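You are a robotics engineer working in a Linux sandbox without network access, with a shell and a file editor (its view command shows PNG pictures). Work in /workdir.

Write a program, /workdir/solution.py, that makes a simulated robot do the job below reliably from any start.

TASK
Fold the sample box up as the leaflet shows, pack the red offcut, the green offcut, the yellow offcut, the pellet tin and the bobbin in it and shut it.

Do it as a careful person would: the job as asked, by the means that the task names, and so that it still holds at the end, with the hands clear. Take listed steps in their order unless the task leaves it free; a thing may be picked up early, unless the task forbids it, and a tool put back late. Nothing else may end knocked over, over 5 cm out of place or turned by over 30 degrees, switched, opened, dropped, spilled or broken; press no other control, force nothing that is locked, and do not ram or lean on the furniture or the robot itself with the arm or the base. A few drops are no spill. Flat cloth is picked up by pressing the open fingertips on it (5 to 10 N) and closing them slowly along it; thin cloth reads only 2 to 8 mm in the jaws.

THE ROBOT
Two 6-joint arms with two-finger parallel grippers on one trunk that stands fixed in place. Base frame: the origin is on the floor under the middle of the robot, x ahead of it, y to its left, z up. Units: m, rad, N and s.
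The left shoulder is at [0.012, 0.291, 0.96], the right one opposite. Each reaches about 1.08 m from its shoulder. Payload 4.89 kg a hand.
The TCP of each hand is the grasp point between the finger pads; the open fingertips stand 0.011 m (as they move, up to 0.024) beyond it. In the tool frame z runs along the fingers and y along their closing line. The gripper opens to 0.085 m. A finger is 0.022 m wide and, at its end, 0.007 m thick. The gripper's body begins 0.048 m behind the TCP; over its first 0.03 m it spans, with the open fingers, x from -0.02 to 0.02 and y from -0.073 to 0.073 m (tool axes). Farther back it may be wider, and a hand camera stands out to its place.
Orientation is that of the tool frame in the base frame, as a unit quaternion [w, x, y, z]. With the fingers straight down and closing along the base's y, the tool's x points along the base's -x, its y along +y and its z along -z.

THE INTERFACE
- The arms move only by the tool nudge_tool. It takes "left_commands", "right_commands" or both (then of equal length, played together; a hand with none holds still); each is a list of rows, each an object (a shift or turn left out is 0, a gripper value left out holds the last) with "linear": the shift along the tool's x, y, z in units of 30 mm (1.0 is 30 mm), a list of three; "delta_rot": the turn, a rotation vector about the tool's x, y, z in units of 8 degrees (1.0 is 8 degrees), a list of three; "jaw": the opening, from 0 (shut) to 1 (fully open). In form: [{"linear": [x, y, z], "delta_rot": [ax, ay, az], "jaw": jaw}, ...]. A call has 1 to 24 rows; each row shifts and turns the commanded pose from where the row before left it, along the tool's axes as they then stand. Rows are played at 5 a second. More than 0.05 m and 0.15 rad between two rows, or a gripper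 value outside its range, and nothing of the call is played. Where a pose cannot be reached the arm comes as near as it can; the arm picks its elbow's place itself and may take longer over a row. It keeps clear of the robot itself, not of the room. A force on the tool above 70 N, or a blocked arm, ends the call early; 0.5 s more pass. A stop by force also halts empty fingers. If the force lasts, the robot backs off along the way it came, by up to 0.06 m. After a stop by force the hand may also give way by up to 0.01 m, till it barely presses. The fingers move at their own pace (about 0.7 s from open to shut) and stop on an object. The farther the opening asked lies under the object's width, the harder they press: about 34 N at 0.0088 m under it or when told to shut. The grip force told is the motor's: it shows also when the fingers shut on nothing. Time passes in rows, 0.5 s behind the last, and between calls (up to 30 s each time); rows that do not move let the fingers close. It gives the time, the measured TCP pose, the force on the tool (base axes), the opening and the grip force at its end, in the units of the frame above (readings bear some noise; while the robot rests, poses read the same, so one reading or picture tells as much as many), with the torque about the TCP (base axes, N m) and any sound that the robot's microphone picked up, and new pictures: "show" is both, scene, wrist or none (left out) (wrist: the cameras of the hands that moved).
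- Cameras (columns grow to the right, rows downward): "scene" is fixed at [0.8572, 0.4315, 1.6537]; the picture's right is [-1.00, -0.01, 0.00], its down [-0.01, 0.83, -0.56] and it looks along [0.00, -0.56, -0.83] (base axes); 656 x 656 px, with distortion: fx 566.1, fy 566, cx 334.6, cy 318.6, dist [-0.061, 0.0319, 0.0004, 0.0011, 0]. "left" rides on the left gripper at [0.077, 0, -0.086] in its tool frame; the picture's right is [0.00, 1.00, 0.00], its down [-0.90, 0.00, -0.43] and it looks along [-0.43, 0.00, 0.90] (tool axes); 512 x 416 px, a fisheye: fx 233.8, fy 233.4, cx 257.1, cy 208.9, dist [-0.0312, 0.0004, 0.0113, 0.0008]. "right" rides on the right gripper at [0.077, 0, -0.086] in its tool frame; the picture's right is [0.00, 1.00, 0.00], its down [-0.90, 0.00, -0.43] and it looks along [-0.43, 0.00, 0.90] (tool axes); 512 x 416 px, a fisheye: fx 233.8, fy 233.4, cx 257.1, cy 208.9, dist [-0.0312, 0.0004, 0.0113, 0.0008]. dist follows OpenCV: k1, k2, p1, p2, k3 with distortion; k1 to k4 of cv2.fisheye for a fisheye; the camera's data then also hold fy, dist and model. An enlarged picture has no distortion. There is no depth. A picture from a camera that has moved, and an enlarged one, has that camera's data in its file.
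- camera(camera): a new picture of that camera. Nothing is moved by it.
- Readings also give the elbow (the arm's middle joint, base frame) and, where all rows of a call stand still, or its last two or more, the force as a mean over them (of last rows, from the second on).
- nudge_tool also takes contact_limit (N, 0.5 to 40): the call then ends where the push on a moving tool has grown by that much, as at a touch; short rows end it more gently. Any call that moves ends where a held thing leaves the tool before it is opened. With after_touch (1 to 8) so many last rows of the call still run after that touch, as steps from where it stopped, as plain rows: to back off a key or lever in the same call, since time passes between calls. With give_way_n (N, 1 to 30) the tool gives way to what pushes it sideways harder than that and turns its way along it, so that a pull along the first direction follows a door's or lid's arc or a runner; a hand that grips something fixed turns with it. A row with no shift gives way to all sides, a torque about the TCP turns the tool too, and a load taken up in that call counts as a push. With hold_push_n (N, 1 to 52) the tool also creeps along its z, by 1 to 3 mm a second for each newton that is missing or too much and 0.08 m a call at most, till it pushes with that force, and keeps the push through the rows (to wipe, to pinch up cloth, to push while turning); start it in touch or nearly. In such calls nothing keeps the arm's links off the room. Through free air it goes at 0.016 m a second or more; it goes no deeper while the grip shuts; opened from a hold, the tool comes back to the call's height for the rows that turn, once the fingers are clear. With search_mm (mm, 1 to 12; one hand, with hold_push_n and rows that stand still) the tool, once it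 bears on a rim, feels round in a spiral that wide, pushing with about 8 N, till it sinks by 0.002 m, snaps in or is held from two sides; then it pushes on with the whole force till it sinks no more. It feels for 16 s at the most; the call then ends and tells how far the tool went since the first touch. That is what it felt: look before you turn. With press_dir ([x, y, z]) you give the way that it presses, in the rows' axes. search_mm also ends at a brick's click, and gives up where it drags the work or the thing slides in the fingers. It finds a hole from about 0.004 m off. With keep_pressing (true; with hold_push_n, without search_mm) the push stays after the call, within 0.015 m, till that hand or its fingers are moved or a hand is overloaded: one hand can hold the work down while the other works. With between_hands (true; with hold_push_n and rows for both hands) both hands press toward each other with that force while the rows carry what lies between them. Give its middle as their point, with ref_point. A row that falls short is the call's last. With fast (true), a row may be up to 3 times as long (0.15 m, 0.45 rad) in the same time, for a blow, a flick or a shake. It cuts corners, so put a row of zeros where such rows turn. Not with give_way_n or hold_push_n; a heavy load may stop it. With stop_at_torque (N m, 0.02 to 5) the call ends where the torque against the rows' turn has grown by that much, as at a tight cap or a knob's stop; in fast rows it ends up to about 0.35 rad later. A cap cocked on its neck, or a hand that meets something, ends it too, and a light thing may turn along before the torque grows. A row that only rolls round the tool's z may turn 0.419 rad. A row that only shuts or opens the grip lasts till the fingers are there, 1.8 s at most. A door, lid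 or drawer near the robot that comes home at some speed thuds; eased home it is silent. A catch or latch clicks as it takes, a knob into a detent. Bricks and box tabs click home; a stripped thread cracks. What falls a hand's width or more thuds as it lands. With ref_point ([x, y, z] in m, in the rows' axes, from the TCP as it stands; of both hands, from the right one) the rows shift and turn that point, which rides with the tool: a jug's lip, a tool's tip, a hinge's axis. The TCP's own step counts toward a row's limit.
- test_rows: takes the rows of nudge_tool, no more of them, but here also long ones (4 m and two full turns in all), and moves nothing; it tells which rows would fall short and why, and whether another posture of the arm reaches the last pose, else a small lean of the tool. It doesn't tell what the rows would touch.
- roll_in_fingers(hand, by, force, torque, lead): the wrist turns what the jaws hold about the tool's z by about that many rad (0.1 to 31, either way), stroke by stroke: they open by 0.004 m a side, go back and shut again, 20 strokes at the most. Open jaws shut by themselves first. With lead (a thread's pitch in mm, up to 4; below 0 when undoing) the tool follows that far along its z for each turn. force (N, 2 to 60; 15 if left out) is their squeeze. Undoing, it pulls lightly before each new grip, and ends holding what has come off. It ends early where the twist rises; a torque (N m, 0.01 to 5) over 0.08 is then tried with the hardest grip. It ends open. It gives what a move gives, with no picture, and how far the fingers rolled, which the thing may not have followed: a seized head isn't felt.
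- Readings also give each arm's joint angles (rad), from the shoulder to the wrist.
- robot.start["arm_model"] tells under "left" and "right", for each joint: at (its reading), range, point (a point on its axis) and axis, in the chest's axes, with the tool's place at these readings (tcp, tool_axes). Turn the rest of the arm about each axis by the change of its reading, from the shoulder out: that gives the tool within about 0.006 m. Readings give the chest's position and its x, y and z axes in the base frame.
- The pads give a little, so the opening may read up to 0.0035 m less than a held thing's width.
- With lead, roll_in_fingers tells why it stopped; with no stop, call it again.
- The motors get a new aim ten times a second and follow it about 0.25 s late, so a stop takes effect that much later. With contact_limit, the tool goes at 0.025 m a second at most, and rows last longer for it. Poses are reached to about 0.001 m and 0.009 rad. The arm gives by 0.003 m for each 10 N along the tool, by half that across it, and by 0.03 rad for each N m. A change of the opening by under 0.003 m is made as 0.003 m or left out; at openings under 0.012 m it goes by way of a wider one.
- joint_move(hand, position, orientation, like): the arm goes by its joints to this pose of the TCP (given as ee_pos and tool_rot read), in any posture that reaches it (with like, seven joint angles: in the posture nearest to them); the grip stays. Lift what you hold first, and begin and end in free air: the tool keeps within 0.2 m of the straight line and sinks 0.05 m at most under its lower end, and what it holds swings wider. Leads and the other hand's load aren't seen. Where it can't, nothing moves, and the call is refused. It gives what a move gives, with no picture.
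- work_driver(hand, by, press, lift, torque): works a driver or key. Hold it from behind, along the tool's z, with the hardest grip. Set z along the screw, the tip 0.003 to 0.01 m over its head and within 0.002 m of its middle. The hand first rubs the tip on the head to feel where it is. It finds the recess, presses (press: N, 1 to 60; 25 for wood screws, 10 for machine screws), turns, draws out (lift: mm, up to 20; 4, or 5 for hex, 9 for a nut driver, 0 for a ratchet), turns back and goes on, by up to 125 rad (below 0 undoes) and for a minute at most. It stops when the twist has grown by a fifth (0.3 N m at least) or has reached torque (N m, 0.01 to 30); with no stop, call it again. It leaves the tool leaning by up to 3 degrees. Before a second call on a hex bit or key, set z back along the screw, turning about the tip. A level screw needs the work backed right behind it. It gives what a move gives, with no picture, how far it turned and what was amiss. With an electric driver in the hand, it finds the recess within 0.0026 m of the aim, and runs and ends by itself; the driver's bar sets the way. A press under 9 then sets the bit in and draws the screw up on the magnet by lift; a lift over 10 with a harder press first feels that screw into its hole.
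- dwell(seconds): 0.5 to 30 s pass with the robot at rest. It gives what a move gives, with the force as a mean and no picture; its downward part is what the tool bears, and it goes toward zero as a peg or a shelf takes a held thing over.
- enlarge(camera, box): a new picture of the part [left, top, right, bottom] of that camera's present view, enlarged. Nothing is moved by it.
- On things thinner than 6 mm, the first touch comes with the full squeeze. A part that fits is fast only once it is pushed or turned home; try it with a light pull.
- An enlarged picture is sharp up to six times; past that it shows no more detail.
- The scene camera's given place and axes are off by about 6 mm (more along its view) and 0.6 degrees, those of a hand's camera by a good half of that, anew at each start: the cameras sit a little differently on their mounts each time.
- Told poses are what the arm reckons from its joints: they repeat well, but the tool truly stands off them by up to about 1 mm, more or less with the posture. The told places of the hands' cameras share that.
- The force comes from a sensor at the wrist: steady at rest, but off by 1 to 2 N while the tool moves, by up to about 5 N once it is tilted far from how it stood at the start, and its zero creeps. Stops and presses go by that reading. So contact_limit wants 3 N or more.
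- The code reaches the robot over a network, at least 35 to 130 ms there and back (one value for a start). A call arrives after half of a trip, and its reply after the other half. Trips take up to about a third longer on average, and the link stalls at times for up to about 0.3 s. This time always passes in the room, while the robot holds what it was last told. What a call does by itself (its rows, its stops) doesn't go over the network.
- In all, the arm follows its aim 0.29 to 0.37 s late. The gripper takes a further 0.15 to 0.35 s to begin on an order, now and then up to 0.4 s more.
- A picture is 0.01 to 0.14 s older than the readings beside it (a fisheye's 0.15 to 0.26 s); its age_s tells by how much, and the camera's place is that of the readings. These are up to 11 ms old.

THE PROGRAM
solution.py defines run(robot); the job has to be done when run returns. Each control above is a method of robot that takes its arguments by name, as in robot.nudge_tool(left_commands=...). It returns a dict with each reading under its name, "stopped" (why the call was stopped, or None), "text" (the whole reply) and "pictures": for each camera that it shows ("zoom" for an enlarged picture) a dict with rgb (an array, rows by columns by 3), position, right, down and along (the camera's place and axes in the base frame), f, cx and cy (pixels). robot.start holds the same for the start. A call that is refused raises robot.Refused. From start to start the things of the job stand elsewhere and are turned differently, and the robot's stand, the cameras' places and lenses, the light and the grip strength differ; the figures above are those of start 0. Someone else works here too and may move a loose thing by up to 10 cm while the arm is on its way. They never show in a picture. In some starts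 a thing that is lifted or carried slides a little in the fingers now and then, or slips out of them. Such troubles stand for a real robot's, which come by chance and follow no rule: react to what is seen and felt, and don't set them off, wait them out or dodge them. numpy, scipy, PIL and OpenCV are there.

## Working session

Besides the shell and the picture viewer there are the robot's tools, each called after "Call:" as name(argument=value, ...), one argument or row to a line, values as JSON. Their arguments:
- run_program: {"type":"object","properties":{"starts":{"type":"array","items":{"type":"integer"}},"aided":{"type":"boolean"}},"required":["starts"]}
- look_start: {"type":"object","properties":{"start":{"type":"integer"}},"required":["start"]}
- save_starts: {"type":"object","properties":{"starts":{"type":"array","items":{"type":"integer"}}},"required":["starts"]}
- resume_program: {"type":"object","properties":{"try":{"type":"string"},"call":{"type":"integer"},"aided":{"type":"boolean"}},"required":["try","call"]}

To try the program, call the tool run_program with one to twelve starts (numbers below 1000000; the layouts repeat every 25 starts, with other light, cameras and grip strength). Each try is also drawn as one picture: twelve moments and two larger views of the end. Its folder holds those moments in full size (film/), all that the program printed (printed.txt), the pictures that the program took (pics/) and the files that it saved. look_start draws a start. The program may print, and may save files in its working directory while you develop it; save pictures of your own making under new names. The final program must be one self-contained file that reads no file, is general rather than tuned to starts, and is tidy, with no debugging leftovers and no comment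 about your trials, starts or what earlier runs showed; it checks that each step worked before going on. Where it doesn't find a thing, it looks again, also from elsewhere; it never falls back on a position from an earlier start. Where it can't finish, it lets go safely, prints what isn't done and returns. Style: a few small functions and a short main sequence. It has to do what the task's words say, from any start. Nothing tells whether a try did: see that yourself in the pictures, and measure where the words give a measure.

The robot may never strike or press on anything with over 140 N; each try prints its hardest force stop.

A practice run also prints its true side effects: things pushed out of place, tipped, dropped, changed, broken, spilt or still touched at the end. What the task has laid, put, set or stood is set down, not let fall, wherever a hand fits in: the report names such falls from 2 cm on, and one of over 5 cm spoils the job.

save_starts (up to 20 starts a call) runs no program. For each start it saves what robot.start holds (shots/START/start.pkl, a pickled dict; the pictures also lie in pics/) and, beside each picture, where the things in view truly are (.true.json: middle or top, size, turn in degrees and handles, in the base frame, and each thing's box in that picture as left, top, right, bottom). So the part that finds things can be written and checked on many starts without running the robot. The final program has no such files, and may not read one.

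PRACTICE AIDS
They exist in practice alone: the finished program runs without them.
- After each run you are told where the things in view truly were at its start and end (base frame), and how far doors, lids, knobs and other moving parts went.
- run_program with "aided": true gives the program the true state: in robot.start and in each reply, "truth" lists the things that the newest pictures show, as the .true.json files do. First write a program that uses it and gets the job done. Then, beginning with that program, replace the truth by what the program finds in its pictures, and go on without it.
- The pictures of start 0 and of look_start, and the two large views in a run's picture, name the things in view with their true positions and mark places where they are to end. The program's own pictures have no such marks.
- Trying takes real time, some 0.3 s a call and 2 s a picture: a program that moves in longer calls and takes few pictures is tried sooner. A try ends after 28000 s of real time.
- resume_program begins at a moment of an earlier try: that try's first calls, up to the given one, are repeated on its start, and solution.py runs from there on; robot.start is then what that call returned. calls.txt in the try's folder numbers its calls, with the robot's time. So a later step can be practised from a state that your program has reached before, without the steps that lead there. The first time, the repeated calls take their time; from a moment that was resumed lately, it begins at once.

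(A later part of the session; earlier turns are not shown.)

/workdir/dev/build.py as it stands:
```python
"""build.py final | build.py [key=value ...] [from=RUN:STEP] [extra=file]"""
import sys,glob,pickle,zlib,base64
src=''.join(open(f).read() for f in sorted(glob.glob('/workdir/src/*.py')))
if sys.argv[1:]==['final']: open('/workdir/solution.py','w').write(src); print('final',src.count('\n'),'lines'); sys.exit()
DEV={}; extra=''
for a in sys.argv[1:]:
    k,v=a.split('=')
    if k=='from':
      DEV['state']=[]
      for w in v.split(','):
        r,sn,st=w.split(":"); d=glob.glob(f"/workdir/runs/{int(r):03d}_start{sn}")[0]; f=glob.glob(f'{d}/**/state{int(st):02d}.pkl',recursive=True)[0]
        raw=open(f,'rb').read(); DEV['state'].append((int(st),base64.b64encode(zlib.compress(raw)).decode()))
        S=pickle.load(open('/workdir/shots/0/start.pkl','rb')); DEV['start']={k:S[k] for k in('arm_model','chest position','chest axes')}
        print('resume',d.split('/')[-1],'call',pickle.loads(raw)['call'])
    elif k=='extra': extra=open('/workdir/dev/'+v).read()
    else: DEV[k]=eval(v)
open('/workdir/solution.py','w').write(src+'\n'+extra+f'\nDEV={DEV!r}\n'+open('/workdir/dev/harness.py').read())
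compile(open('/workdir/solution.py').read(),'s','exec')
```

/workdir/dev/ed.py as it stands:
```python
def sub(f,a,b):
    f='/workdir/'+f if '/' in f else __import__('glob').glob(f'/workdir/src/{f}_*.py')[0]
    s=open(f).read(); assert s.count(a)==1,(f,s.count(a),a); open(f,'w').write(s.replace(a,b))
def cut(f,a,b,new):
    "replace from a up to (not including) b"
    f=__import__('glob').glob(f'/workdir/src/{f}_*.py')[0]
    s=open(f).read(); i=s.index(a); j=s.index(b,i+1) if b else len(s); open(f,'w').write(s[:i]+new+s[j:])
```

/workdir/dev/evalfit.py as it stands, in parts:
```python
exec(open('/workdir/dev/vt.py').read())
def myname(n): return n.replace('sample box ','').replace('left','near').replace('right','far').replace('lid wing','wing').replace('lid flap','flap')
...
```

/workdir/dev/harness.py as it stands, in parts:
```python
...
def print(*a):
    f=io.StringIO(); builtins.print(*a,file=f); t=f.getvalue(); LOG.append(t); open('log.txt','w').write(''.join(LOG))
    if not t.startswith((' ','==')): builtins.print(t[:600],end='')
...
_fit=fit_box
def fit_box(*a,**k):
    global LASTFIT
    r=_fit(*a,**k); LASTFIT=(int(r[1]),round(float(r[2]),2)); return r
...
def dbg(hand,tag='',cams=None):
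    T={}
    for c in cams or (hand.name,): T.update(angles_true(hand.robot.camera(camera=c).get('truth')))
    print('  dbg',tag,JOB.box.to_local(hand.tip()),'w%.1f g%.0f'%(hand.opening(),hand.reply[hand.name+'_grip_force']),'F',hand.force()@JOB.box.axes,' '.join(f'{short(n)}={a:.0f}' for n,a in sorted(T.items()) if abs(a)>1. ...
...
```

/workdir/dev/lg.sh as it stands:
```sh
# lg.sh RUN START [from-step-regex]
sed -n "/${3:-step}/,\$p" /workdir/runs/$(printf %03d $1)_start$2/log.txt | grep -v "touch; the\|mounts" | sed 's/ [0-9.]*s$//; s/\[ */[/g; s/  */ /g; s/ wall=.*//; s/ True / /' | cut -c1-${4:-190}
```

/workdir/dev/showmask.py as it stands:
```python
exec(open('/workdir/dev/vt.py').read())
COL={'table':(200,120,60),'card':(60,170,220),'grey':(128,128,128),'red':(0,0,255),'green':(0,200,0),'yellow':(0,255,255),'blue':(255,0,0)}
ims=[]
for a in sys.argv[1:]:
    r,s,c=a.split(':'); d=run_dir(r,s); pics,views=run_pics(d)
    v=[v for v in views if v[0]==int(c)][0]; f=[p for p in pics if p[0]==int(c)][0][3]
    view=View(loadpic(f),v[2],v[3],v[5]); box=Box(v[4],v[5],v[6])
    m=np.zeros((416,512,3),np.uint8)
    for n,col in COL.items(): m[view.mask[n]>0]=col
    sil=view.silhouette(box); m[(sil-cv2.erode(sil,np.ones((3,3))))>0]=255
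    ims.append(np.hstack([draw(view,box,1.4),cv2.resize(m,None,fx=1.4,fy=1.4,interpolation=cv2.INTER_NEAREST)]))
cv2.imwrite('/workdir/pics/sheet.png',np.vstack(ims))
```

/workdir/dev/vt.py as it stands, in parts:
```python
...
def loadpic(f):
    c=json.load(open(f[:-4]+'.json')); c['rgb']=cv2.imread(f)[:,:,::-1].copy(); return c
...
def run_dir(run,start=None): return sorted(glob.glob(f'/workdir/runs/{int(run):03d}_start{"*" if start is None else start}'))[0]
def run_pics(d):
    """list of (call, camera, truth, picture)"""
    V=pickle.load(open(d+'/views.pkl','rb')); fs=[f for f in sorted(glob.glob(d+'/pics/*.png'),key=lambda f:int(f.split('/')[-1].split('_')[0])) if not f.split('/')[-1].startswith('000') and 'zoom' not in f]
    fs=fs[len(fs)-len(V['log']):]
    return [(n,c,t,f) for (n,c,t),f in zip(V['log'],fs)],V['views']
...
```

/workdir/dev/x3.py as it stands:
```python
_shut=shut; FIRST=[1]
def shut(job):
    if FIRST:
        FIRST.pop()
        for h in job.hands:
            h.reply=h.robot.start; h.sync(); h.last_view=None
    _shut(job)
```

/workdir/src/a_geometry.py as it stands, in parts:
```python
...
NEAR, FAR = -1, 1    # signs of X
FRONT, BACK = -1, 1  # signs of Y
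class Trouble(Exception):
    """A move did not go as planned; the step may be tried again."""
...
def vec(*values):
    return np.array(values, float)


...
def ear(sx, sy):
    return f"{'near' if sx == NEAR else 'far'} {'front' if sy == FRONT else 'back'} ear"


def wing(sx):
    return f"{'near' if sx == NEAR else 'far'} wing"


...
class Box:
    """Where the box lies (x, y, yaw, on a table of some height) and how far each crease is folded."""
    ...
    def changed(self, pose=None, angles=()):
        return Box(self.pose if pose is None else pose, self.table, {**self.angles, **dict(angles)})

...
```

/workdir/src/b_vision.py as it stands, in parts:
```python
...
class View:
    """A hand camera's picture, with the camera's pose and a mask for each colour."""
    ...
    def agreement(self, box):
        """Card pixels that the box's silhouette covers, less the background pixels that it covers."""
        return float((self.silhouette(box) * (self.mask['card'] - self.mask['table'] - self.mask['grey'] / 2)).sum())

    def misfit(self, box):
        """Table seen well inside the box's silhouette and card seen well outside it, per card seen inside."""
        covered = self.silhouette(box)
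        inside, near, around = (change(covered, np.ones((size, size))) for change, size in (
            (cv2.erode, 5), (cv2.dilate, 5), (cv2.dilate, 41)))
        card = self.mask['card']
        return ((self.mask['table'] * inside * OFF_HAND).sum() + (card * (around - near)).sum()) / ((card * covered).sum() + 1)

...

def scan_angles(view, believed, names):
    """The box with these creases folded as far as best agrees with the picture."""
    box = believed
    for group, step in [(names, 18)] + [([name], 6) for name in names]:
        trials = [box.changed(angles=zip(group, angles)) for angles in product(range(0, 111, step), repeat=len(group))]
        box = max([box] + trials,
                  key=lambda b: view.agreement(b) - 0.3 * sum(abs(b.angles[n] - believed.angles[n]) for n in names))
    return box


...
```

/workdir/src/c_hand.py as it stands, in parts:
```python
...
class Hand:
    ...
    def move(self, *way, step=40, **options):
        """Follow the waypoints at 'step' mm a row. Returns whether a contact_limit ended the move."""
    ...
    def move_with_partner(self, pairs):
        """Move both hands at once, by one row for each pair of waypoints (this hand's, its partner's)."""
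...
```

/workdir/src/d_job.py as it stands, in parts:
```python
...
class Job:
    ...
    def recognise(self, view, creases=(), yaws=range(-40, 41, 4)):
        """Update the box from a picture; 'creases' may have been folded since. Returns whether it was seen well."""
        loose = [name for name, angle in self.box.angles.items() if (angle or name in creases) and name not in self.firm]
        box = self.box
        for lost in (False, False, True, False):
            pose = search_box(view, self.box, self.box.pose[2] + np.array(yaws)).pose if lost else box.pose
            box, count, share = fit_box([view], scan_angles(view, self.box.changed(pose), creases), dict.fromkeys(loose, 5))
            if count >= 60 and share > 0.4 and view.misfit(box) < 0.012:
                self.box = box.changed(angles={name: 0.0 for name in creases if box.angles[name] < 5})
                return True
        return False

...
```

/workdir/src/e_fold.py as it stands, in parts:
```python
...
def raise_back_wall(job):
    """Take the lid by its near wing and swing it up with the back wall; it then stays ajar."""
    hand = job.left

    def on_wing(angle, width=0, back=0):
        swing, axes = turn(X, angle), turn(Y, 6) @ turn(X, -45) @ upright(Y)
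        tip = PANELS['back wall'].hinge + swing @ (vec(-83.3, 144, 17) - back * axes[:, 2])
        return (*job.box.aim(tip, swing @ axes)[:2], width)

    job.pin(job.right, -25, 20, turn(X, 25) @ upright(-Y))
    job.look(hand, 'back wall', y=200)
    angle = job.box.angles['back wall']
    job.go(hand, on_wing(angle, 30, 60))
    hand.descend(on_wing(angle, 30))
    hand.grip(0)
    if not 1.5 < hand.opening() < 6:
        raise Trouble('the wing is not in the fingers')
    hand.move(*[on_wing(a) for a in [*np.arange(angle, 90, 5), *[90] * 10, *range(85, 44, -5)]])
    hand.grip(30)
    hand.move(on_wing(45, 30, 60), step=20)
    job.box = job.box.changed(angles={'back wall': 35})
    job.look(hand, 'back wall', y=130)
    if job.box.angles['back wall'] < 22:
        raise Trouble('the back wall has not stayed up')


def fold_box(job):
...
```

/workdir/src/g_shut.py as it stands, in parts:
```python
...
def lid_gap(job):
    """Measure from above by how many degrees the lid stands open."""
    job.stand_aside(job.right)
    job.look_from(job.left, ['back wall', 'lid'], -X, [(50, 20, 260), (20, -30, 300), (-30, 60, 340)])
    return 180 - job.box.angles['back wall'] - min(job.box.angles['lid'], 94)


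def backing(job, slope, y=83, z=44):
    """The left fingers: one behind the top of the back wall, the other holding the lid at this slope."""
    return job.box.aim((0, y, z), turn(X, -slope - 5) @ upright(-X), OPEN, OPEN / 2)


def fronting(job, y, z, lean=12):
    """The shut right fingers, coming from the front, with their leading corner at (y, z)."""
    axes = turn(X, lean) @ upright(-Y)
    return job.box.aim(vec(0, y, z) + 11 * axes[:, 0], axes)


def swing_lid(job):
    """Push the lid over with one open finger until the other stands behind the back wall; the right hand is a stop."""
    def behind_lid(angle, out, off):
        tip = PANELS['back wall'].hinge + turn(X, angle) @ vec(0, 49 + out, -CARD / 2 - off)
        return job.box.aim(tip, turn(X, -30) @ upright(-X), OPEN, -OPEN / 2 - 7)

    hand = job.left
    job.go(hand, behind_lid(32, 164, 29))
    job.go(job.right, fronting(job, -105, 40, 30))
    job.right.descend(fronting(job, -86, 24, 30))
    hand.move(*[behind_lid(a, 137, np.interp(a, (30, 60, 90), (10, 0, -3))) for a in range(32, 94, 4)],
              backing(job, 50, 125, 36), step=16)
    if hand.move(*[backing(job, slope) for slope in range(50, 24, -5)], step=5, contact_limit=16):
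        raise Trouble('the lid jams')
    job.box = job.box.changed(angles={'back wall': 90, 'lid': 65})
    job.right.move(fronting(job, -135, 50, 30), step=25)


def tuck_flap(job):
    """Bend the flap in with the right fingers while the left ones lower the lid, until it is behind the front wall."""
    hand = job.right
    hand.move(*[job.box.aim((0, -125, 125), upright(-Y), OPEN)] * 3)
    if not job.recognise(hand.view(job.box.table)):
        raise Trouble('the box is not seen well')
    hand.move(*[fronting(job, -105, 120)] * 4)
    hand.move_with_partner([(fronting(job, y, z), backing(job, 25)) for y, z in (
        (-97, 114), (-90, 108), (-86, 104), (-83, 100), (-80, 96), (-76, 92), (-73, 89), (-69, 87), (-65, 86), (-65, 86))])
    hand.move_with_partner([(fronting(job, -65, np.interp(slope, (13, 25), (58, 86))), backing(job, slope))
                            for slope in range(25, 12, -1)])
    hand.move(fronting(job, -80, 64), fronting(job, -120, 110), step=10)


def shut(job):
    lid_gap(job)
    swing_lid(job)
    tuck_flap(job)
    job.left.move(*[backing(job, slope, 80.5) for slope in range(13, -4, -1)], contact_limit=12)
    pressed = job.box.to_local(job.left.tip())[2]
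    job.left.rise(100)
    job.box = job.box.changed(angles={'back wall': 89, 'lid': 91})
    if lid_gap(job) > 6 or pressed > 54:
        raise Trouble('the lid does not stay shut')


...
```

Call:
resume_program(
  try="068_start4",
  call=326,
  aided=true,
)

```text
start 4: the program ran to its end; ended at 850 s after 60 calls; force stops 0; side effects: none; picture: runs/071_start4/film.png
truly, at the start (base frame, m): sample box middle [0.789, 0.086, 0.741], turned 14.0 degrees; red offcut middle [0.843, -0.242, 0.752], turned -67.0 degrees; sample box inside top [0.789, 0.087, 0.743], turned 14.0 degrees; green offcut middle [0.635, -0.114, 0.752], turned 84.0 degrees; yellow offcut middle [0.747, -0.262, 0.752], turned 76.0 degrees; pellet tin middle [0.945, -0.186, 0.755], turned 21.0 degrees; bobbin middle [0.752, 0.514, 0.755], turned -49.0 degrees; sample box left lid wing middle [0.634, 0.263, 0.741], turned to 0.0 degrees (shut 90.0, open 0.0); sample box lid middle [0.738, 0.286, 0.741], turned to 0.0 degrees (shut 90.0, open 0.0); sample box lid flap middle [0.714, 0.38, 0.741], turned to 0.0 degrees (shut 90.0, open 0.0); sample box left back ear middle [0.651, 0.159, 0.741], turned to 0.0 degrees (shut 90.0, open 0.0); sample box back wall middle [0.763, 0.189, 0.741], turned to -0.0 degrees (shut 90.0, open 0.0); sample box right lid wing middle [0.839, 0.316, 0.741], turned to 0.0 degrees (shut 90.0, open 0.0); sample box right back ear middle [0.875, 0.217, 0.741], turned to 0.0 degrees (shut 90.0, open 0.0); sample box left side middle [0.677, 0.057, 0.741], turned to 0.0 degrees (shut 90.0, open 0.0); sample box left front ear middle [0.704, -0.047, 0.741], turned to -0.0 degrees (shut 90.0, open 0.0)
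truly, at the end (base frame, m): sample box middle [0.691, 0.029, 0.741], turned 4.0 degrees; sample box inside top [0.69, 0.03, 0.743], turned 4.0 degrees; sample box lid middle [0.69, 0.035, 0.789], turned to 93.3 degrees (shut 90.0, open 0.0); sample box wall top middle [0.696, -0.05, 0.791], turned to 89.9 degrees (shut 90.0, open 0.0); sample box right side middle [0.782, 0.035, 0.766], turned to 89.4 degrees (shut 90.0, open 0.0); sample box back wall middle [0.684, 0.111, 0.766], turned to 88.1 degrees (shut 90.0, open 0.0); sample box inner wall middle [0.696, -0.046, 0.766], turned to 89.2 degrees (shut 90.0, open 0.0); sample box front wall middle [0.697, -0.053, 0.766], turned to 89.4 degrees (shut 90.0, open 0.0); sample box left lid wing middle [0.605, 0.026, 0.77], turned to 95.6 degrees (shut 90.0, open 0.0); sample box left side middle [0.599, 0.022, 0.766], turned to 89.4 degrees (shut 90.0, open 0.0)
truly, parts that move: sample box left lid wing turns from 90 (shut) to 0 (open) degrees: 0 at the start, 0 to 95.7 on the way, 95.6 at the end; sample box lid turns from 90 (shut) to 0 (open) degrees: 0 at the start, 0 to 93.3 on the way, 93.3 at the end; sample box lid flap turns from 90 (shut) to 0 (open) degrees: 0 at the start, 0 to 105.8 on the way, 86.5 at the end; sample box left back ear turns from 90 (shut) to 0 (open) degrees: 0 at the start, 0 to 94 on the way, 91.6 at the end; sample box back wall turns from 90 (shut) to 0 (open) degrees: -0 at the start, -0 to 90.6 on the way, 88.1 at the end; sample box right lid wing turns from 90 (shut) to 0 (open) degrees: 0 at the start, 0 to 99 on the way, 98.9 at the end; sample box right back ear turns from 90 (shut) to 0 (open) degrees: 0 at the start, 0 to 93.9 on the way, 91.7 at the end; sample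 box left side turns from 90 (shut) to 0 (open) degrees: 0 at the start, 0 to 89.4 on the way, 89.4 at the end
shutting the lid: the lid does not stay shut
shutting the lid: the lid does not stay shut
The box is folded, packed and shut.
end step 22 t=849 wall=242
```

```bash
cd /workdir; sh dev/lg.sh 71 4 "step 21" 170
```

```text
== step 21 shutting the lid call 311 t=711
 [312] r 6r tip [-59.6 -310.4 200. ] w 84.9 F [-0.3 0.8 -0.2]
 [313] l 13r tip [49. 19.3 260.8] w 85.1 F [-0.1 1. -0.8]
 [314] look l [690.2 45.1 4.3] err [1.2 -0.1 0.1] mis 0.009 (188, 0.86) bw=18 lid=60/43 flap=51/60 nbe=96 nw=82/96 fbe=96/93 fw=88/99
 [315] l 15r tip [-0.5 321.3 63.9] w 85.1 F [-0.8 0.2 0.3]
 [316] r 8r tip [-0.8 -113.9 35. ] w 0.0 F [-0.2 -0.5 1.7]
 [317] r 5r tip [0.3 -95.6 18. ] w 0.0 F [-0.3 -1.3 1.9]
 [318] l 24r tip [0.8 100.9 71.8] w 85.1 F [-0.5 -0.9 2.5]
 [319] l 14r tip [1.6 46.6 67.2] w 85.1 F [-0.2 -0.6 0.7]
 [320] r 3r tip [-0. -145. 44.6] w 0.0 F [-0. -0.2 1.4]
 [321] r 6r tip [0.6 -125.6 124.4] w 85.1 F [-0.5 0.7 -0.3]
 [322] look r [689.9 42.2 4.5] err [0.2 0.2 0.1] mis 0.000 (104, 1.0) bw=87/86 lid=66/66 flap=51/60 nbe=96/94 nw=82/96 fbe=96/93 fw=87/99
 [323] r 5r tip [0.7 -116.3 117.6] w 0.0 F [-0.8 -0.2 1. ]
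 [324] l 10r tip [1.5 47.1 66. ] w 85.1 F [-0.7 1.6 0.2]
 [324] r 10r tip [0.8 -76.6 83.7] w 0.0 F [-0.6 -2. 1.2]
 [325] l 13r tip [1.2 43.6 59.8] w 85.6 F [0.1 1.7 3.9]
 [325] r 13r tip [0.2 -77.2 55. ] w 0.0 F [-0.3 -2.1 0.6]
 [326] r 9r tip [0.8 -131.6 107.2] w 0.0 F [-0.3 0.1 0.3]
 [327] l 17r tip [1.8 39.1 63.1] w 86.0 F [-0.6 1.2 2.1]
 [328] l 4r tip [2.3 39.2 161.7] w 85.1 F [-0.9 -0.4 0.1]
 [329] r 7r tip [-58.9 -311.1 198.9] w 85.1 F [-1. 0.3 0.4]
 [330] l 4r tip [49.7 19.9 259.4] w 85.1 F [-0.6 0.4 0.2]
 [331] look l [690.1 40.8 4.2] err [0.1 -0.1 -0. ] mis 0.007 (128, 0.8) bw=72/50 lid=19/45 flap=51/61 nbe=96 nw=82/96 fbe=96/92 fw=86/99
shutting the lid: the lid does not stay shut
 [331] look l [690.2 40.8 4.2] err [0.2 -0.2 -0.1] mis 0.007 (131, 0.71) bw=72/50 lid=20/45 flap=58/61 nbe=96 nw=82/96 fbe=96/92 fw=86/99
 [332] l 14r tip [1.7 321.7 64. ] w 85.1 F [-0.2 -1. 1.1]
 [333] r 8r tip [-0.2 -113.3 34.6] w 0.0 F [-0.3 0.2 1.8]
 [334] r 5r tip [-0.4 -96.1 19.1] w 0.0 F [-0.5 -1. 1.3]
 [335] l 24r tip [-0.5 101.3 72.2] w 85.1 F [-0.5 -1. 1.5]
 [336] l 14r tip [0.3 47.5 67.4] w 85.1 F [0.1 0.1 0.7]
 [337] r 3r tip [0.1 -145.4 45.2] w 0.0 F [-0.8 0.1 1.5]
 [338] r 6r tip [-0.1 -125.1 125.7] w 85.1 F [-0.8 0.8 0.2]
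 [339] look r [690.5 37.5 4.5] err [0.5 0.1 0.3] mis 0.000 (101, 0.95) bw=86/86 lid=66/66 flap=58/61 nbe=96/93 nw=82/96 fbe=96/92 fw=85/99
 [340] r 5r tip [-0.2 -116. 118.6] w 0.0 F [-0.3 0.3 0.8]
 [341] l 10r tip [0. 47.4 66.8] w 85.1 F [-1.1 2.6 0. ]
 [341] r 10r tip [0.3 -76.4 84. ] w 0.0 F [-0.4 -2.1 1. ]
 [342] l 13r tip [0.1 43. 60.9] w 85.6 F [-1.3 2.3 3.3]
 [342] r 13r tip [0. -77.1 55.6] w 0.0 F [-1.1 -1.9 1.1]
 [343] r 9r tip [-0.3 -130.8 107.8] w 0.0 F [-0.2 0.1 0.5]
 [344] l 17r tip [0.1 36.9 53. ] w 86.0 F [-2.2 -1.6 9.4]
 [345] l 4r tip [-0.2 38.6 148.4] w 85.1 F [0.3 -0.1 -0.8]
 [346] r 7r tip [-61.1 -310.1 200. ] w 85.1 F [-0.6 0.8 -0.2]
 [347] l 5r tip [50. 20.8 260.2] w 85.1 F [-0.4 -0.2 -1.5]
 [348] look l [690.6 35.4 4.3] err [0.2 -0.5 -0.1] mis 0.011 (121, 0.95) bw=90/50 lid=0/49 flap=57/49 nbe=96 nw=82/96 fbe=96/90 fw=85/99
shutting the lid: the lid does not stay shut
 [349] l 2r tip [50.5 19.8 260.1] w 85.1 F [0.1 1.2 -0.7]
 [350] look l False [690.6 35.4 4.3] err [0.2 -0.5 -0.1] mis 0.013 (126, 0.94) bw=90/50 lid=0/49 flap=57/49 nbe=96 nw=82/96 fbe=96/90 fw=85/99
 [351] l 3r tip [19.7 -30.1 299.8] w 85.1 F [-0.7 1.1 -1.2]
 [352] look l False [690.6 35.4 4.3] err [0.3 -0.6 0. ] mis 0.021 (136, 0.87) bw=90 lid=0/49 flap=57/49 nbe=96 nw=82/96 fbe=96 fw=85/99
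 [353] l 4r tip [-29.6 60. 339.4] w 85.1 F [-0.2 -0.6 -1. ]
 [354] look l [689.3 35.3 3.7] err [-0.7 -0.7 -0.5] mis 0.009 (199, 0.77) bw=72/50 lid=21/49 flap=58/49 nbe=96/91 nw=81/96 fbe=96 fw=85/99
 [355] l 14r tip [-1.1 321.2 63.8] w 85.1 F [-0.6 -0.8 0.4]
 [356] r 8r tip [0.5 -114.3 35.1] w 0.0 F [-0.3 -0.4 1.8]
 [357] r 6r tip [0.3 -96.1 18.1] w 0.0 F [-0. -0.7 1.2]
 [358] l 24r tip [1.7 100.3 71.6] w 85.1 F [-0.7 -0.6 1. ]
 [359] l 14r tip [1.8 46.7 66.1] w 85.1 F [0.3 -0.3 0.9]
 [360] r 3r tip [0. -145.2 44.1] w 0.0 F [0. 0. 1.4]
 [361] r 6r tip [-0. -125.3 124.5] w 85.1 F [-0.9 0.6 0.5]
 [362] look r [690.9 32.3 4.3] err [0.2 0.3 0.4] mis 0.000 (104, 0.95) bw=86/85 lid=67/69 flap=58/49 nbe=96/93 nw=81/96 fbe=96/93 fw=84/99
 [363] r 5r tip [0. -116.1 117.2] w 0.0 F [-0.7 0.3 0.5]
 [364] l 10r tip [2. 47.6 65.4] w 85.1 F [-1.1 2.8 0.6]
 [364] r 10r tip [0.2 -76.6 84. ] w 0.0 F [0.5 -2.1 1.3]
 [365] l 13r tip [2.1 43.4 58.7] w 85.6 F [-0.8 4.1 2. ]
 [365] r 13r tip [0.2 -77.2 54.5] w 0.0 F [0.3 -2.8 1.4]
 [366] r 9r tip [-0.4 -131. 107. ] w 0.0 F [0.1 0.7 0.6]
 [367] l 17r tip [2. 38. 48.3] w 85.1 F [-0.9 0.2 1.9]
 [368] l 4r tip [1.8 38.1 147. ] w 85.1 F [-0. -0.1 -1.3]
 [369] r 7r tip [-60.1 -310.4 199.1] w 84.9 F [-1.2 0.6 -0.8]
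 [370] l 5r tip [49.9 19.9 260.1] w 85.1 F [-0.6 -0.1 -0.3]
 [371] look l [690.2 29. 4.2] err [-0.5 0.5 -0.1] mis 0.000 (224, 0.85) bw=87/88 lid=87/93 flap=65/86 nbe=83 nw=81 fbe=83/92 fw=84/99
The box is folded, packed and shut.
== step 22 clearing the hands call 371 t=849
end step 22 t=849
```

```bash
cd /workdir; cat dev/vt.py | head -40; cat > dev/t1.py <<'EOF'
exec(open('/workdir/dev/vt.py').read())
import time
d=run_dir(71,4); pics,views=run_pics(d)
for c in (314,331,348,350,352,354,371):
    v=[v for v in views if v[0]==c][0]; f=[p for p in pics if p[0]==c][0][3]
    view=View(loadpic(f),v[2],v[3],v[5]); T={t['name']:t.get('now') for t in v[8]}
    box=Box(v[4],v[5],{**v[6],'back wall':89,'lid':91,'flap':55,wing(1):97,wing(-1):95,ear(1,1):96,ear(-1,1):96})
    t0=time.time(); out=[]
    for step in (6,9):
        b=max((box.changed(angles={'back wall':a,'lid':l}) for a in range(0,111,step) for l in range(0,111,step)),key=view.agreement)
        f2,n,sh=fit_box([view],b,{'back wall':5,'lid':5,'flap':5})
        out.append((b.angles['back wall'],b.angles['lid'],'->',round(f2.angles['back wall']),round(f2.angles['lid']),round(f2.angles['flap']),int(n),round(float(view.misfit(f2)),3)))
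    print(c,T.get('sample box back wall'),T.get('sample box lid'),out,'%.1f'%(time.time()-t0))
EOF
python3 dev/t1.py
```

```text
import json,glob,pickle,time,sys
exec(open('/workdir/src/a_geometry.py').read()+open('/workdir/src/b_vision.py').read())
np.set_printoptions(suppress=True,precision=2,linewidth=200)
def loadpic(f):
    c=json.load(open(f[:-4]+'.json')); c['rgb']=cv2.imread(f)[:,:,::-1].copy(); return c
PIV={'left side':(-91.3,0),'right side':(91.3,0),'front wall':(0,-81.5),'back wall':(0,81.5),'lid':(0,130.5),'lid flap':(0,283.5),'left lid wing':(-86.8,207.2),'right lid wing':(86.8,207.2),'wall top':(0,-130.4),'inner wall':(0,-137.5)}
def true_pose(truth):
    T={t['name'].replace('sample box','').strip():t for t in truth}; b=T['']
    a=[(0,0)]; w=[b['centre'][:2]]
    for n,v in PIV.items():
        if n in T and abs(T[n]['pivot'][2]-0.7415)<0.0011: a.append(v); w.append(T[n]['pivot'][:2])
    a=np.array(a)/1000; w=np.array(w); za=(a-a.mean(0))@[1,1j]; zw=(w-w.mean(0))@[1,1j]
    num=np.sum(zw*np.conj(za))+0.004*np.exp(1j*np.radians(b['yaw'])); yaw=np.angle(num)
    c=w.mean(0)@[1,1j]-(a.mean(0)@[1,1j])*np.exp(1j*yaw)
    return vec(1000*c.real,1000*c.imag,np.degrees(yaw))
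def draw(view,box,k=3,reach=3):
    im=cv2.resize(view.picture['rgb'][:,:,::-1],None,fx=k,fy=k,interpolation=cv2.INTER_CUBIC); fr=box.frames()
    P=lambda p: tuple(np.round(((p+.5)*k-.5)*16).astype(int))
    for n,flat,px,nm in view.edge_matches(box,reach):
        for a,b in zip(view.project(flat@fr[n][0].T+fr[n][1]),px):
            cv2.circle(im,P(b),24,(0,255,0),-1,cv2.LINE_AA,4); cv2.circle(im,P(a),16,(0,0,255),-1,cv2.LINE_AA,4)
    return im
def run_dir(run,start=None): return sorted(glob.glob(f'/workdir/runs/{int(run):03d}_start{"*" if start is None else start}'))[0]
def run_pics(d):
    """list of (call, camera, truth, picture)"""
    V=pickle.load(open(d+'/views.pkl','rb')); fs=[f for f in sorted(glob.glob(d+'/pics/*.png'),key=lambda f:int(f.split('/')[-1].split('_')[0])) if not f.split('/')[-1].startswith('000') and 'zoom' not in f]
    fs=fs[len(fs)-len(V['log']):]
    return [(n,c,t,f) for (n,c,t),f in zip(V['log'],fs)],V['views']
def end_state(d): return pickle.load(open(d+'/state_end.pkl','rb'))
314 None 42.8 [(36, 42, '->', 34, 45, 49, 199, 0.006), (36, 45, '->', 34, 46, 57, 188, 0.006)] 1.8
331 50.5 45.0 [(48, 48, '->', 47, 49, 56, 168, 0.005), (36, 63, '->', 44, 52, 55, 160, 0.005)] 1.8
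348 50.4 49.0 [(30, 72, '->', 36, 64, 50, 135, 0.013), (54, 45, '->', 48, 52, 48, 164, 0.006)] 1.6
350 50.4 49.0 [(30, 72, '->', 33, 68, 51, 136, 0.023), (45, 54, '->', 46, 54, 48, 162, 0.006)] 1.5
352 None 49.0 [(30, 72, '->', 31, 70, 54, 140, 0.016), (45, 54, '->', 47, 52, 54, 155, 0.007)] 1.8
354 50.4 49.0 [(60, 36, '->', 52, 45, 58, 265, 0.008), (54, 45, '->', 52, 46, 58, 266, 0.008)] 1.9
371 88.1 93.3 [(90, 96, '->', 87, 89, 61, 195, 0.0), (90, 99, '->', 87, 92, 57, 177, 0.0)] 1.6
```

```bash
cd /workdir; python3 dev/showmask.py 71:4:350 71:4:371; python3 -c "
import cv2; im=cv2.imread('/workdir/pics/sheet.png'); cv2.imwrite('/workdir/pics/sheet.png',cv2.resize(im,None,fx=0.7,fy=0.7,interpolation=cv2.INTER_AREA))"
```

```text
(no output)
```

View /workdir/pics/sheet.png

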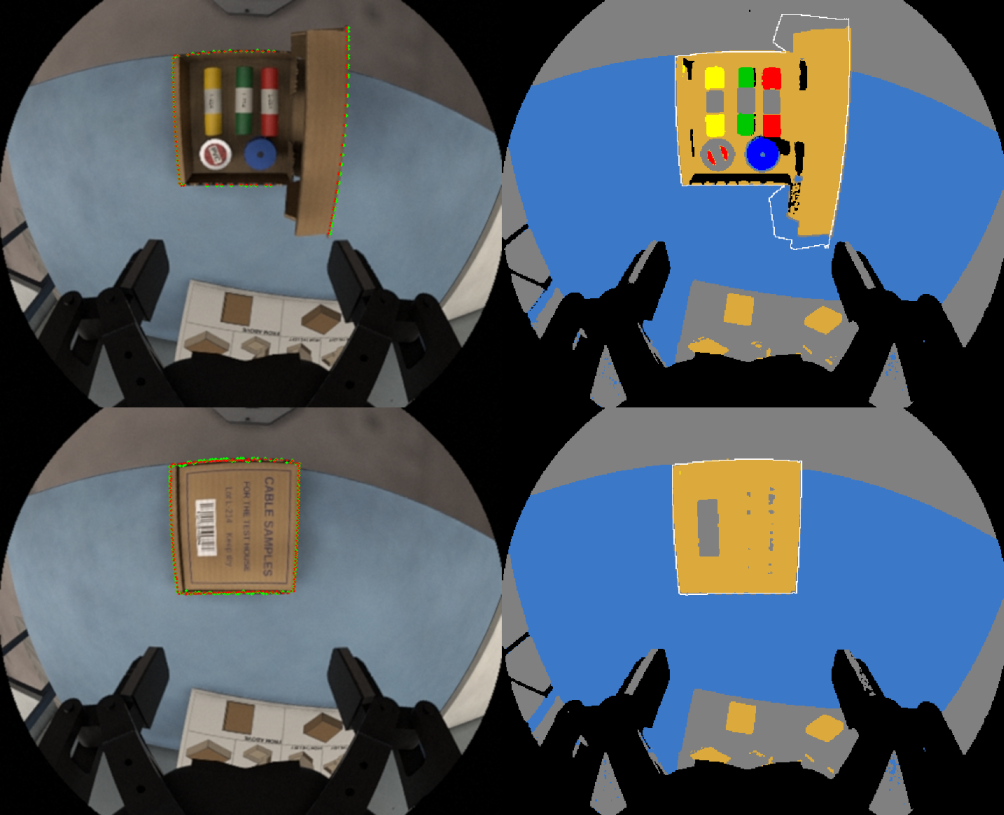

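```bash
cd /workdir; python3 - <<'EOF'
exec(open('/workdir/dev/ed.py').read())
cut('b','def scan_angles','def fit_box','''def scan_angles(view, box, names):
    """The box with these creases folded as far as best agrees with the picture."""
    def merit(angles):
        return view.agreement(box.changed(angles=zip(names, angles))) - 0.3 * abs(believed - angles).sum()

    believed = vec(*[box.angles[name] for name in names])
    best = max([believed, *product(range(0, 111, 6 * len(names)), repeat=len(names))], key=merit)
    for step in (6, 3, 6, 3, 6, 3, 3, 1.5):
        best = max(best + step * vec(*product((0, -1, 1), repeat=len(names))), key=merit)
    return box.changed(angles=zip(names, best))


''')
sub('d',"""            box, count, share = fit_box([view], scan_angles(view, self.box.changed(pose), creases), dict.fromkeys(loose, 5))
""","""            box = scan_angles(view, self.box.changed(pose), creases) if creases else self.box.changed(pose)
            box, count, share = fit_box([view], box, dict.fromkeys(loose, 5))
""")
EOF
cat > dev/t1.py <<'EOF'
exec(open('/workdir/dev/vt.py').read())
import time
def go(run,st,calls,over):
  d=run_dir(run,st); pics,views=run_pics(d)
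  for i,v in enumerate(views):
    c=v[0]
    if not calls(v): continue
    f=[p for p in pics if p[0]==c][0][3]
    view=View(loadpic(f),v[2],v[3],v[5]); T={t['name'].replace('sample box ','').replace('left','near').replace('right','far').replace('lid wing','wing').replace('lid flap','flap'):t.get('now') for t in v[8]}
    box=Box(v[4],v[5],{**v[6],**over(v)})
    t0=time.time(); b=scan_angles(view,box,v[7])
    f2,n,sh=fit_box([view],b,dict.fromkeys(list(v[7])+(['flap'] if 'lid' in v[7] else []),5))
    print(st,c,[(k[:9],T.get(k),round(b.angles[k]),round(f2.angles[k])) for k in v[7]],int(n),round(float(view.misfit(f2)),3),'%.1f'%(time.time()-t0))
go(71,4,lambda v:'lid' in v[7],lambda v:{'back wall':89,'lid':91,'flap':55,wing(1):97,wing(-1):95,ear(1,1):96,ear(-1,1):96})
for st in (0,3): go(68,st,lambda v:len(v[7])==3,lambda v:{'front wall':50,'wall top':50,'inner wall':50})
go(68,3,lambda v:len(v[7])==1 and v[6][v[7][0]]>5,lambda v:{v[7][0]:0})
EOF
python3 dev/t1.py
```

```text
4 314 [('back wall', None, 33, 34), ('lid', 42.8, 46, 46)] 188 0.006 0.6
4 331 [('back wall', 50.5, 45, 46), ('lid', 45.0, 51, 50)] 161 0.005 0.6
4 331 [('back wall', 50.5, 46, 46), ('lid', 45.0, 50, 50)] 160 0.005 0.6
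4 348 [('back wall', 50.4, 66, 64), ('lid', 49.0, 30, 32)] 129 0.009 0.7
4 350 [('back wall', 50.4, 66, 61), ('lid', 49.0, 30, 36)] 133 0.009 0.5
4 352 [('back wall', None, 68, 65), ('lid', 49.0, 28, 32)] 127 0.013 0.7
4 354 [('back wall', 50.4, 60, 52), ('lid', 49.0, 36, 45)] 265 0.008 0.6
4 371 [('back wall', 88.1, 89, 87), ('lid', 93.3, 92, 89)] 202 0.0 0.6
0 140 [('front wal', None, 36, 40), ('wall top', None, 38, 33), ('inner wal', 2.8, -2, -5)] 157 0.001 1.6
3 139 [('front wal', None, 36, 44), ('wall top', None, 21, 17), ('inner wal', 3.3, 12, 8)] 177 0.0 1.7
3 59 [('near side', 78.4, 80, 79)] 132 0.001 0.2
3 71 [('far side', 78.2, 81, 79)] 125 0.001 0.2
3 82 [('far front', 86.7, 64, 65)] 132 0.0 0.2
3 91 [('near fron', 88.9, 62, 61)] 136 0.0 0.2
3 109 [('far back ', 97.7, 66, 66)] 165 0.0 0.2
3 118 [('near back', 96.9, 60, 60)] 176 0.0 0.2
3 135 [('front wal', 45.4, 44, 44)] 131 0.0 0.2
3 176 [('near wing', 99.0, 100, 98)] 138 0.0 0.2
3 191 [('far wing', 98.8, 102, 98)] 121 0.004 0.2
3 202 [('flap', 57.0, 54, 52)] 138 0.0 0.2
3 219 [('back wall', None, 34, 34)] 164 0.0 0.2
```

```bash
cd /workdir; python3 - <<'EOF'
exec(open('/workdir/dev/ed.py').read())
sub('g',"lid_gap(job) > 6 or pressed > 54","lid_gap(job) > 12 or pressed > 52.5")
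sub('g',"def backing(job, slope, y=83, z=44):","def backing(job, slope, y=82, z=44):")
sub('g',"fronting(job, -86, 24, 30)","fronting(job, -85, 24, 30)")
cut('g',"    hand.move_with_partner([(fronting(job, -65, np","def shut(job)","""    hand.move_with_partner([(fronting(job, np.interp(slope, (8, 14), (-70, -65)), np.interp(slope, (12, 25), (59, 86))),
                             backing(job, slope)) for slope in range(25, 7, -1)])
    hand.move(fronting(job, -82, 62), fronting(job, -120, 110), step=10)


""")
sub('g',"range(13, -4, -1)","range(8, -5, -1)")
sub('e',"""        raise Trouble('the back wall has not stayed up')
""","""        raise Trouble('the back wall has not stayed up')
    job.firm.update([wing(NEAR), wing(FAR), ear(NEAR, BACK), ear(FAR, BACK)])
""")
EOF
cat >> dev/x3.py <<'EOF'
_tuck=tuck_flap
def tuck_flap(job):
    job.firm.update([wing(NEAR), wing(FAR), ear(NEAR, BACK), ear(FAR, BACK)])
    _tuck(job); dbg(job.right,'tucked',('scene','right'))
EOF
python3 dev/build.py verbose=1 from=68:4:21 extra=x3.py
```

```text
resume 068_start4 call 311
```

Call:
resume_program(
  try="068_start4",
  call=326,
  aided=true,
)

```text
start 4: the program ran to its end; ended at 760 s after 22 calls; force stops 0; side effects: none; picture: runs/072_start4/film.png
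truly, at the start (base frame, m): sample box middle [0.789, 0.086, 0.741], turned 14.0 degrees; red offcut middle [0.843, -0.242, 0.752], turned -67.0 degrees; sample box inside top [0.789, 0.087, 0.743], turned 14.0 degrees; green offcut middle [0.635, -0.114, 0.752], turned 84.0 degrees; yellow offcut middle [0.747, -0.262, 0.752], turned 76.0 degrees; pellet tin middle [0.945, -0.186, 0.755], turned 21.0 degrees; bobbin middle [0.752, 0.514, 0.755], turned -49.0 degrees; sample box left lid wing middle [0.634, 0.263, 0.741], turned to 0.0 degrees (shut 90.0, open 0.0); sample box lid middle [0.738, 0.286, 0.741], turned to 0.0 degrees (shut 90.0, open 0.0); sample box lid flap middle [0.714, 0.38, 0.741], turned to 0.0 degrees (shut 90.0, open 0.0); sample box left back ear middle [0.651, 0.159, 0.741], turned to 0.0 degrees (shut 90.0, open 0.0); sample box back wall middle [0.763, 0.189, 0.741], turned to -0.0 degrees (shut 90.0, open 0.0); sample box right lid wing middle [0.839, 0.316, 0.741], turned to 0.0 degrees (shut 90.0, open 0.0); sample box right back ear middle [0.875, 0.217, 0.741], turned to 0.0 degrees (shut 90.0, open 0.0); sample box left side middle [0.677, 0.057, 0.741], turned to 0.0 degrees (shut 90.0, open 0.0); sample box left front ear middle [0.704, -0.047, 0.741], turned to -0.0 degrees (shut 90.0, open 0.0)
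truly, at the end (base frame, m): sample box middle [0.69, 0.042, 0.741], turned 5.0 degrees; sample box inside top [0.69, 0.043, 0.743], turned 5.0 degrees; sample box lid middle [0.689, 0.048, 0.788], turned to 92.9 degrees (shut 90.0, open 0.0); sample box wall top middle [0.696, -0.036, 0.791], turned to 90.0 degrees (shut 90.0, open 0.0); sample box right side middle [0.781, 0.049, 0.766], turned to 89.4 degrees (shut 90.0, open 0.0); sample box back wall middle [0.683, 0.124, 0.766], turned to 88.6 degrees (shut 90.0, open 0.0); sample box inner wall middle [0.696, -0.033, 0.766], turned to 89.2 degrees (shut 90.0, open 0.0); sample box front wall middle [0.697, -0.04, 0.766], turned to 89.4 degrees (shut 90.0, open 0.0); sample box left side middle [0.599, 0.034, 0.766], turned to 89.4 degrees (shut 90.0, open 0.0)
truly, parts that move: sample box left lid wing turns from 90 (shut) to 0 (open) degrees: 0 at the start, 0 to 95.7 on the way, 95.7 at the end; sample box lid turns from 90 (shut) to 0 (open) degrees: 0 at the start, 0 to 92.9 on the way, 92.9 at the end; sample box lid flap turns from 90 (shut) to 0 (open) degrees: 0 at the start, 0 to 104.1 on the way, 87 at the end; sample box left back ear turns from 90 (shut) to 0 (open) degrees: 0 at the start, 0 to 94 on the way, 91.3 at the end; sample box back wall turns from 90 (shut) to 0 (open) degrees: -0 at the start, -0 to 90.6 on the way, 88.6 at the end; sample box right lid wing turns from 90 (shut) to 0 (open) degrees: 0 at the start, 0 to 99 on the way, 99 at the end; sample box right back ear turns from 90 (shut) to 0 (open) degrees: 0 at the start, 0 to 93.2 on the way, 90.6 at the end; sample box left side turns from 90 (shut) to 0 (open) degrees: 0 at the start, 0 to 89.4 on the way, 89.4 at the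 end
The box is folded, packed and shut.
end step 22 t=760 wall=84
```

```bash
cd /workdir; sh dev/lg.sh 72 4 "step 21" 170
```

```text
== step 21 shutting the lid call 311 t=711
 [312] r 6r tip [-59.7 -310.8 200. ] w 84.9 F [-0.5 0.7 -0.1]
 [313] l 13r tip [48.5 19.7 261.4] w 85.1 F [0. 1. -0.7]
 [314] look l [690.1 45.1 4.3] err [1.1 -0.1 0.1] mis 0.006 (200, 0.92) bw=33 lid=47/43 flap=49/60 nbe=96 nw=91/96 fbe=96/93 fw=98/99
 [315] l 15r tip [0.1 321. 63.1] w 85.1 F [-0.7 -1.1 1.5]
 [316] r 8r tip [-0.2 -114. 34.4] w 0.0 F [-0.5 -0.7 1.5]
 [317] r 6r tip [-0.4 -94.2 18.6] w 0.0 F [-1.1 -0.1 1.3]
 [318] l 24r tip [0.5 100.5 71.6] w 85.1 F [-0.8 -0.8 2.1]
 [319] l 14r tip [1.2 45.7 66.7] w 85.1 F [0.1 0.5 1.6]
 [320] r 3r tip [-0.2 -143.9 44.8] w 0.0 F [-0.7 -0.2 1.3]
 [321] r 6r tip [-0. -124.7 125.3] w 85.1 F [-0.7 -0. 0.4]
 [322] look r [689.8 44. 4.6] err [-0. 0.5 0. ] mis 0.000 (102, 0.94) bw=88/88 lid=65/65 flap=49/60
 [323] r 5r tip [-0.2 -116. 118.8] w 0.0 F [-1.2 0.5 0.5]
 [324] l 10r tip [1.2 45.7 66. ] w 85.1 F [-0.9 2.6 0.4]
 [324] r 10r tip [-0.2 -75.9 84.9] w 0.0 F [-1.2 -2.5 1.7]
 [325] l 18r tip [1.7 40.6 57.7] w 85.6 F [1.6 3.3 4.2]
 [325] r 18r tip [-0.6 -80.5 57.1] w 0.0 F [-1.2 -3.4 0.2]
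 [326] r 9r tip [-0.2 -130.1 108.8] w 0.0 F [-0.9 0.9 0.7]
 dbg tucked [-0.2 -130.1 108.8] w0.0 g32 F [-0.9 0.9 0.7] bw=90 flap=96 lid=80 dY -0.7
 [329] l 13r tip [1.5 37.9 48.6] w 85.1 F [-1. 0.3 2.7]
 [330] l 4r tip [1.1 38.2 147.1] w 85.1 F [0.4 -0.5 -0.9]
 [331] r 7r tip [-60.1 -309.7 201. ] w 85.1 F [-0.9 0.2 -0.1]
 [332] l 5r tip [49.7 20. 259.8] w 85.1 F [-0.3 -0.3 -0.5]
 [333] look l [689.1 41.4 4.6] err [-0.9 -0.2 -0.2] mis 0.000 (164, 0.89) bw=88/89 lid=93/93 flap=51/87
The box is folded, packed and shut.
== step 22 clearing the hands call 333 t=760
end step 22 t=760
```

```bash
cd /workdir; ls -t pics | head -40 | tr '\n' ' '; ls runs | head -8; ls runs/00[1-3]*/pics | tr '\n' ' '
```

```text
sheet.png tops.png grip.png blank.png blank_raw.png leaf.png grid1.png grid0.png 002_start0
003_start8
004_start6
005_start1
006_start1
007_start1
008_start1
009_start1
runs/002_start0/pics: 000_left.json 000_left.png 000_right.json 000_right.png 000_scene.json 000_scene.png 001_zoom.json 001_zoom.png 002_zoom.json 002_zoom.png 003_zoom.json 003_zoom.png 004_zoom.json 004_zoom.png 005_zoom.json 005_zoom.png 006_zoom.json 006_zoom.png 007_zoom.json 007_zoom.png 008_zoom.json 008_zoom.png 009_zoom.json 009_zoom.png 010_zoom.json 010_zoom.png 011_zoom.json 011_zoom.png 012_zoom.json 012_zoom.png 013_zoom.json 013_zoom.png  runs/003_start8/pics: 000_left.json 000_left.png 000_right.json 000_right.png 000_scene.json 000_scene.png 001_zoom.json 001_zoom.png 002_zoom.json 002_zoom.png 003_zoom.json 003_zoom.png 004_zoom.json 004_zoom.png 005_zoom.json 005_zoom.png 006_zoom.json 006_zoom.png 007_zoom.json 007_zoom.png 008_zoom.json 008_zoom.png 009_zoom.json 009_zoom.png 010_zoom.json 010_zoom.png 011_zoom.json 011_zoom.png 
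```

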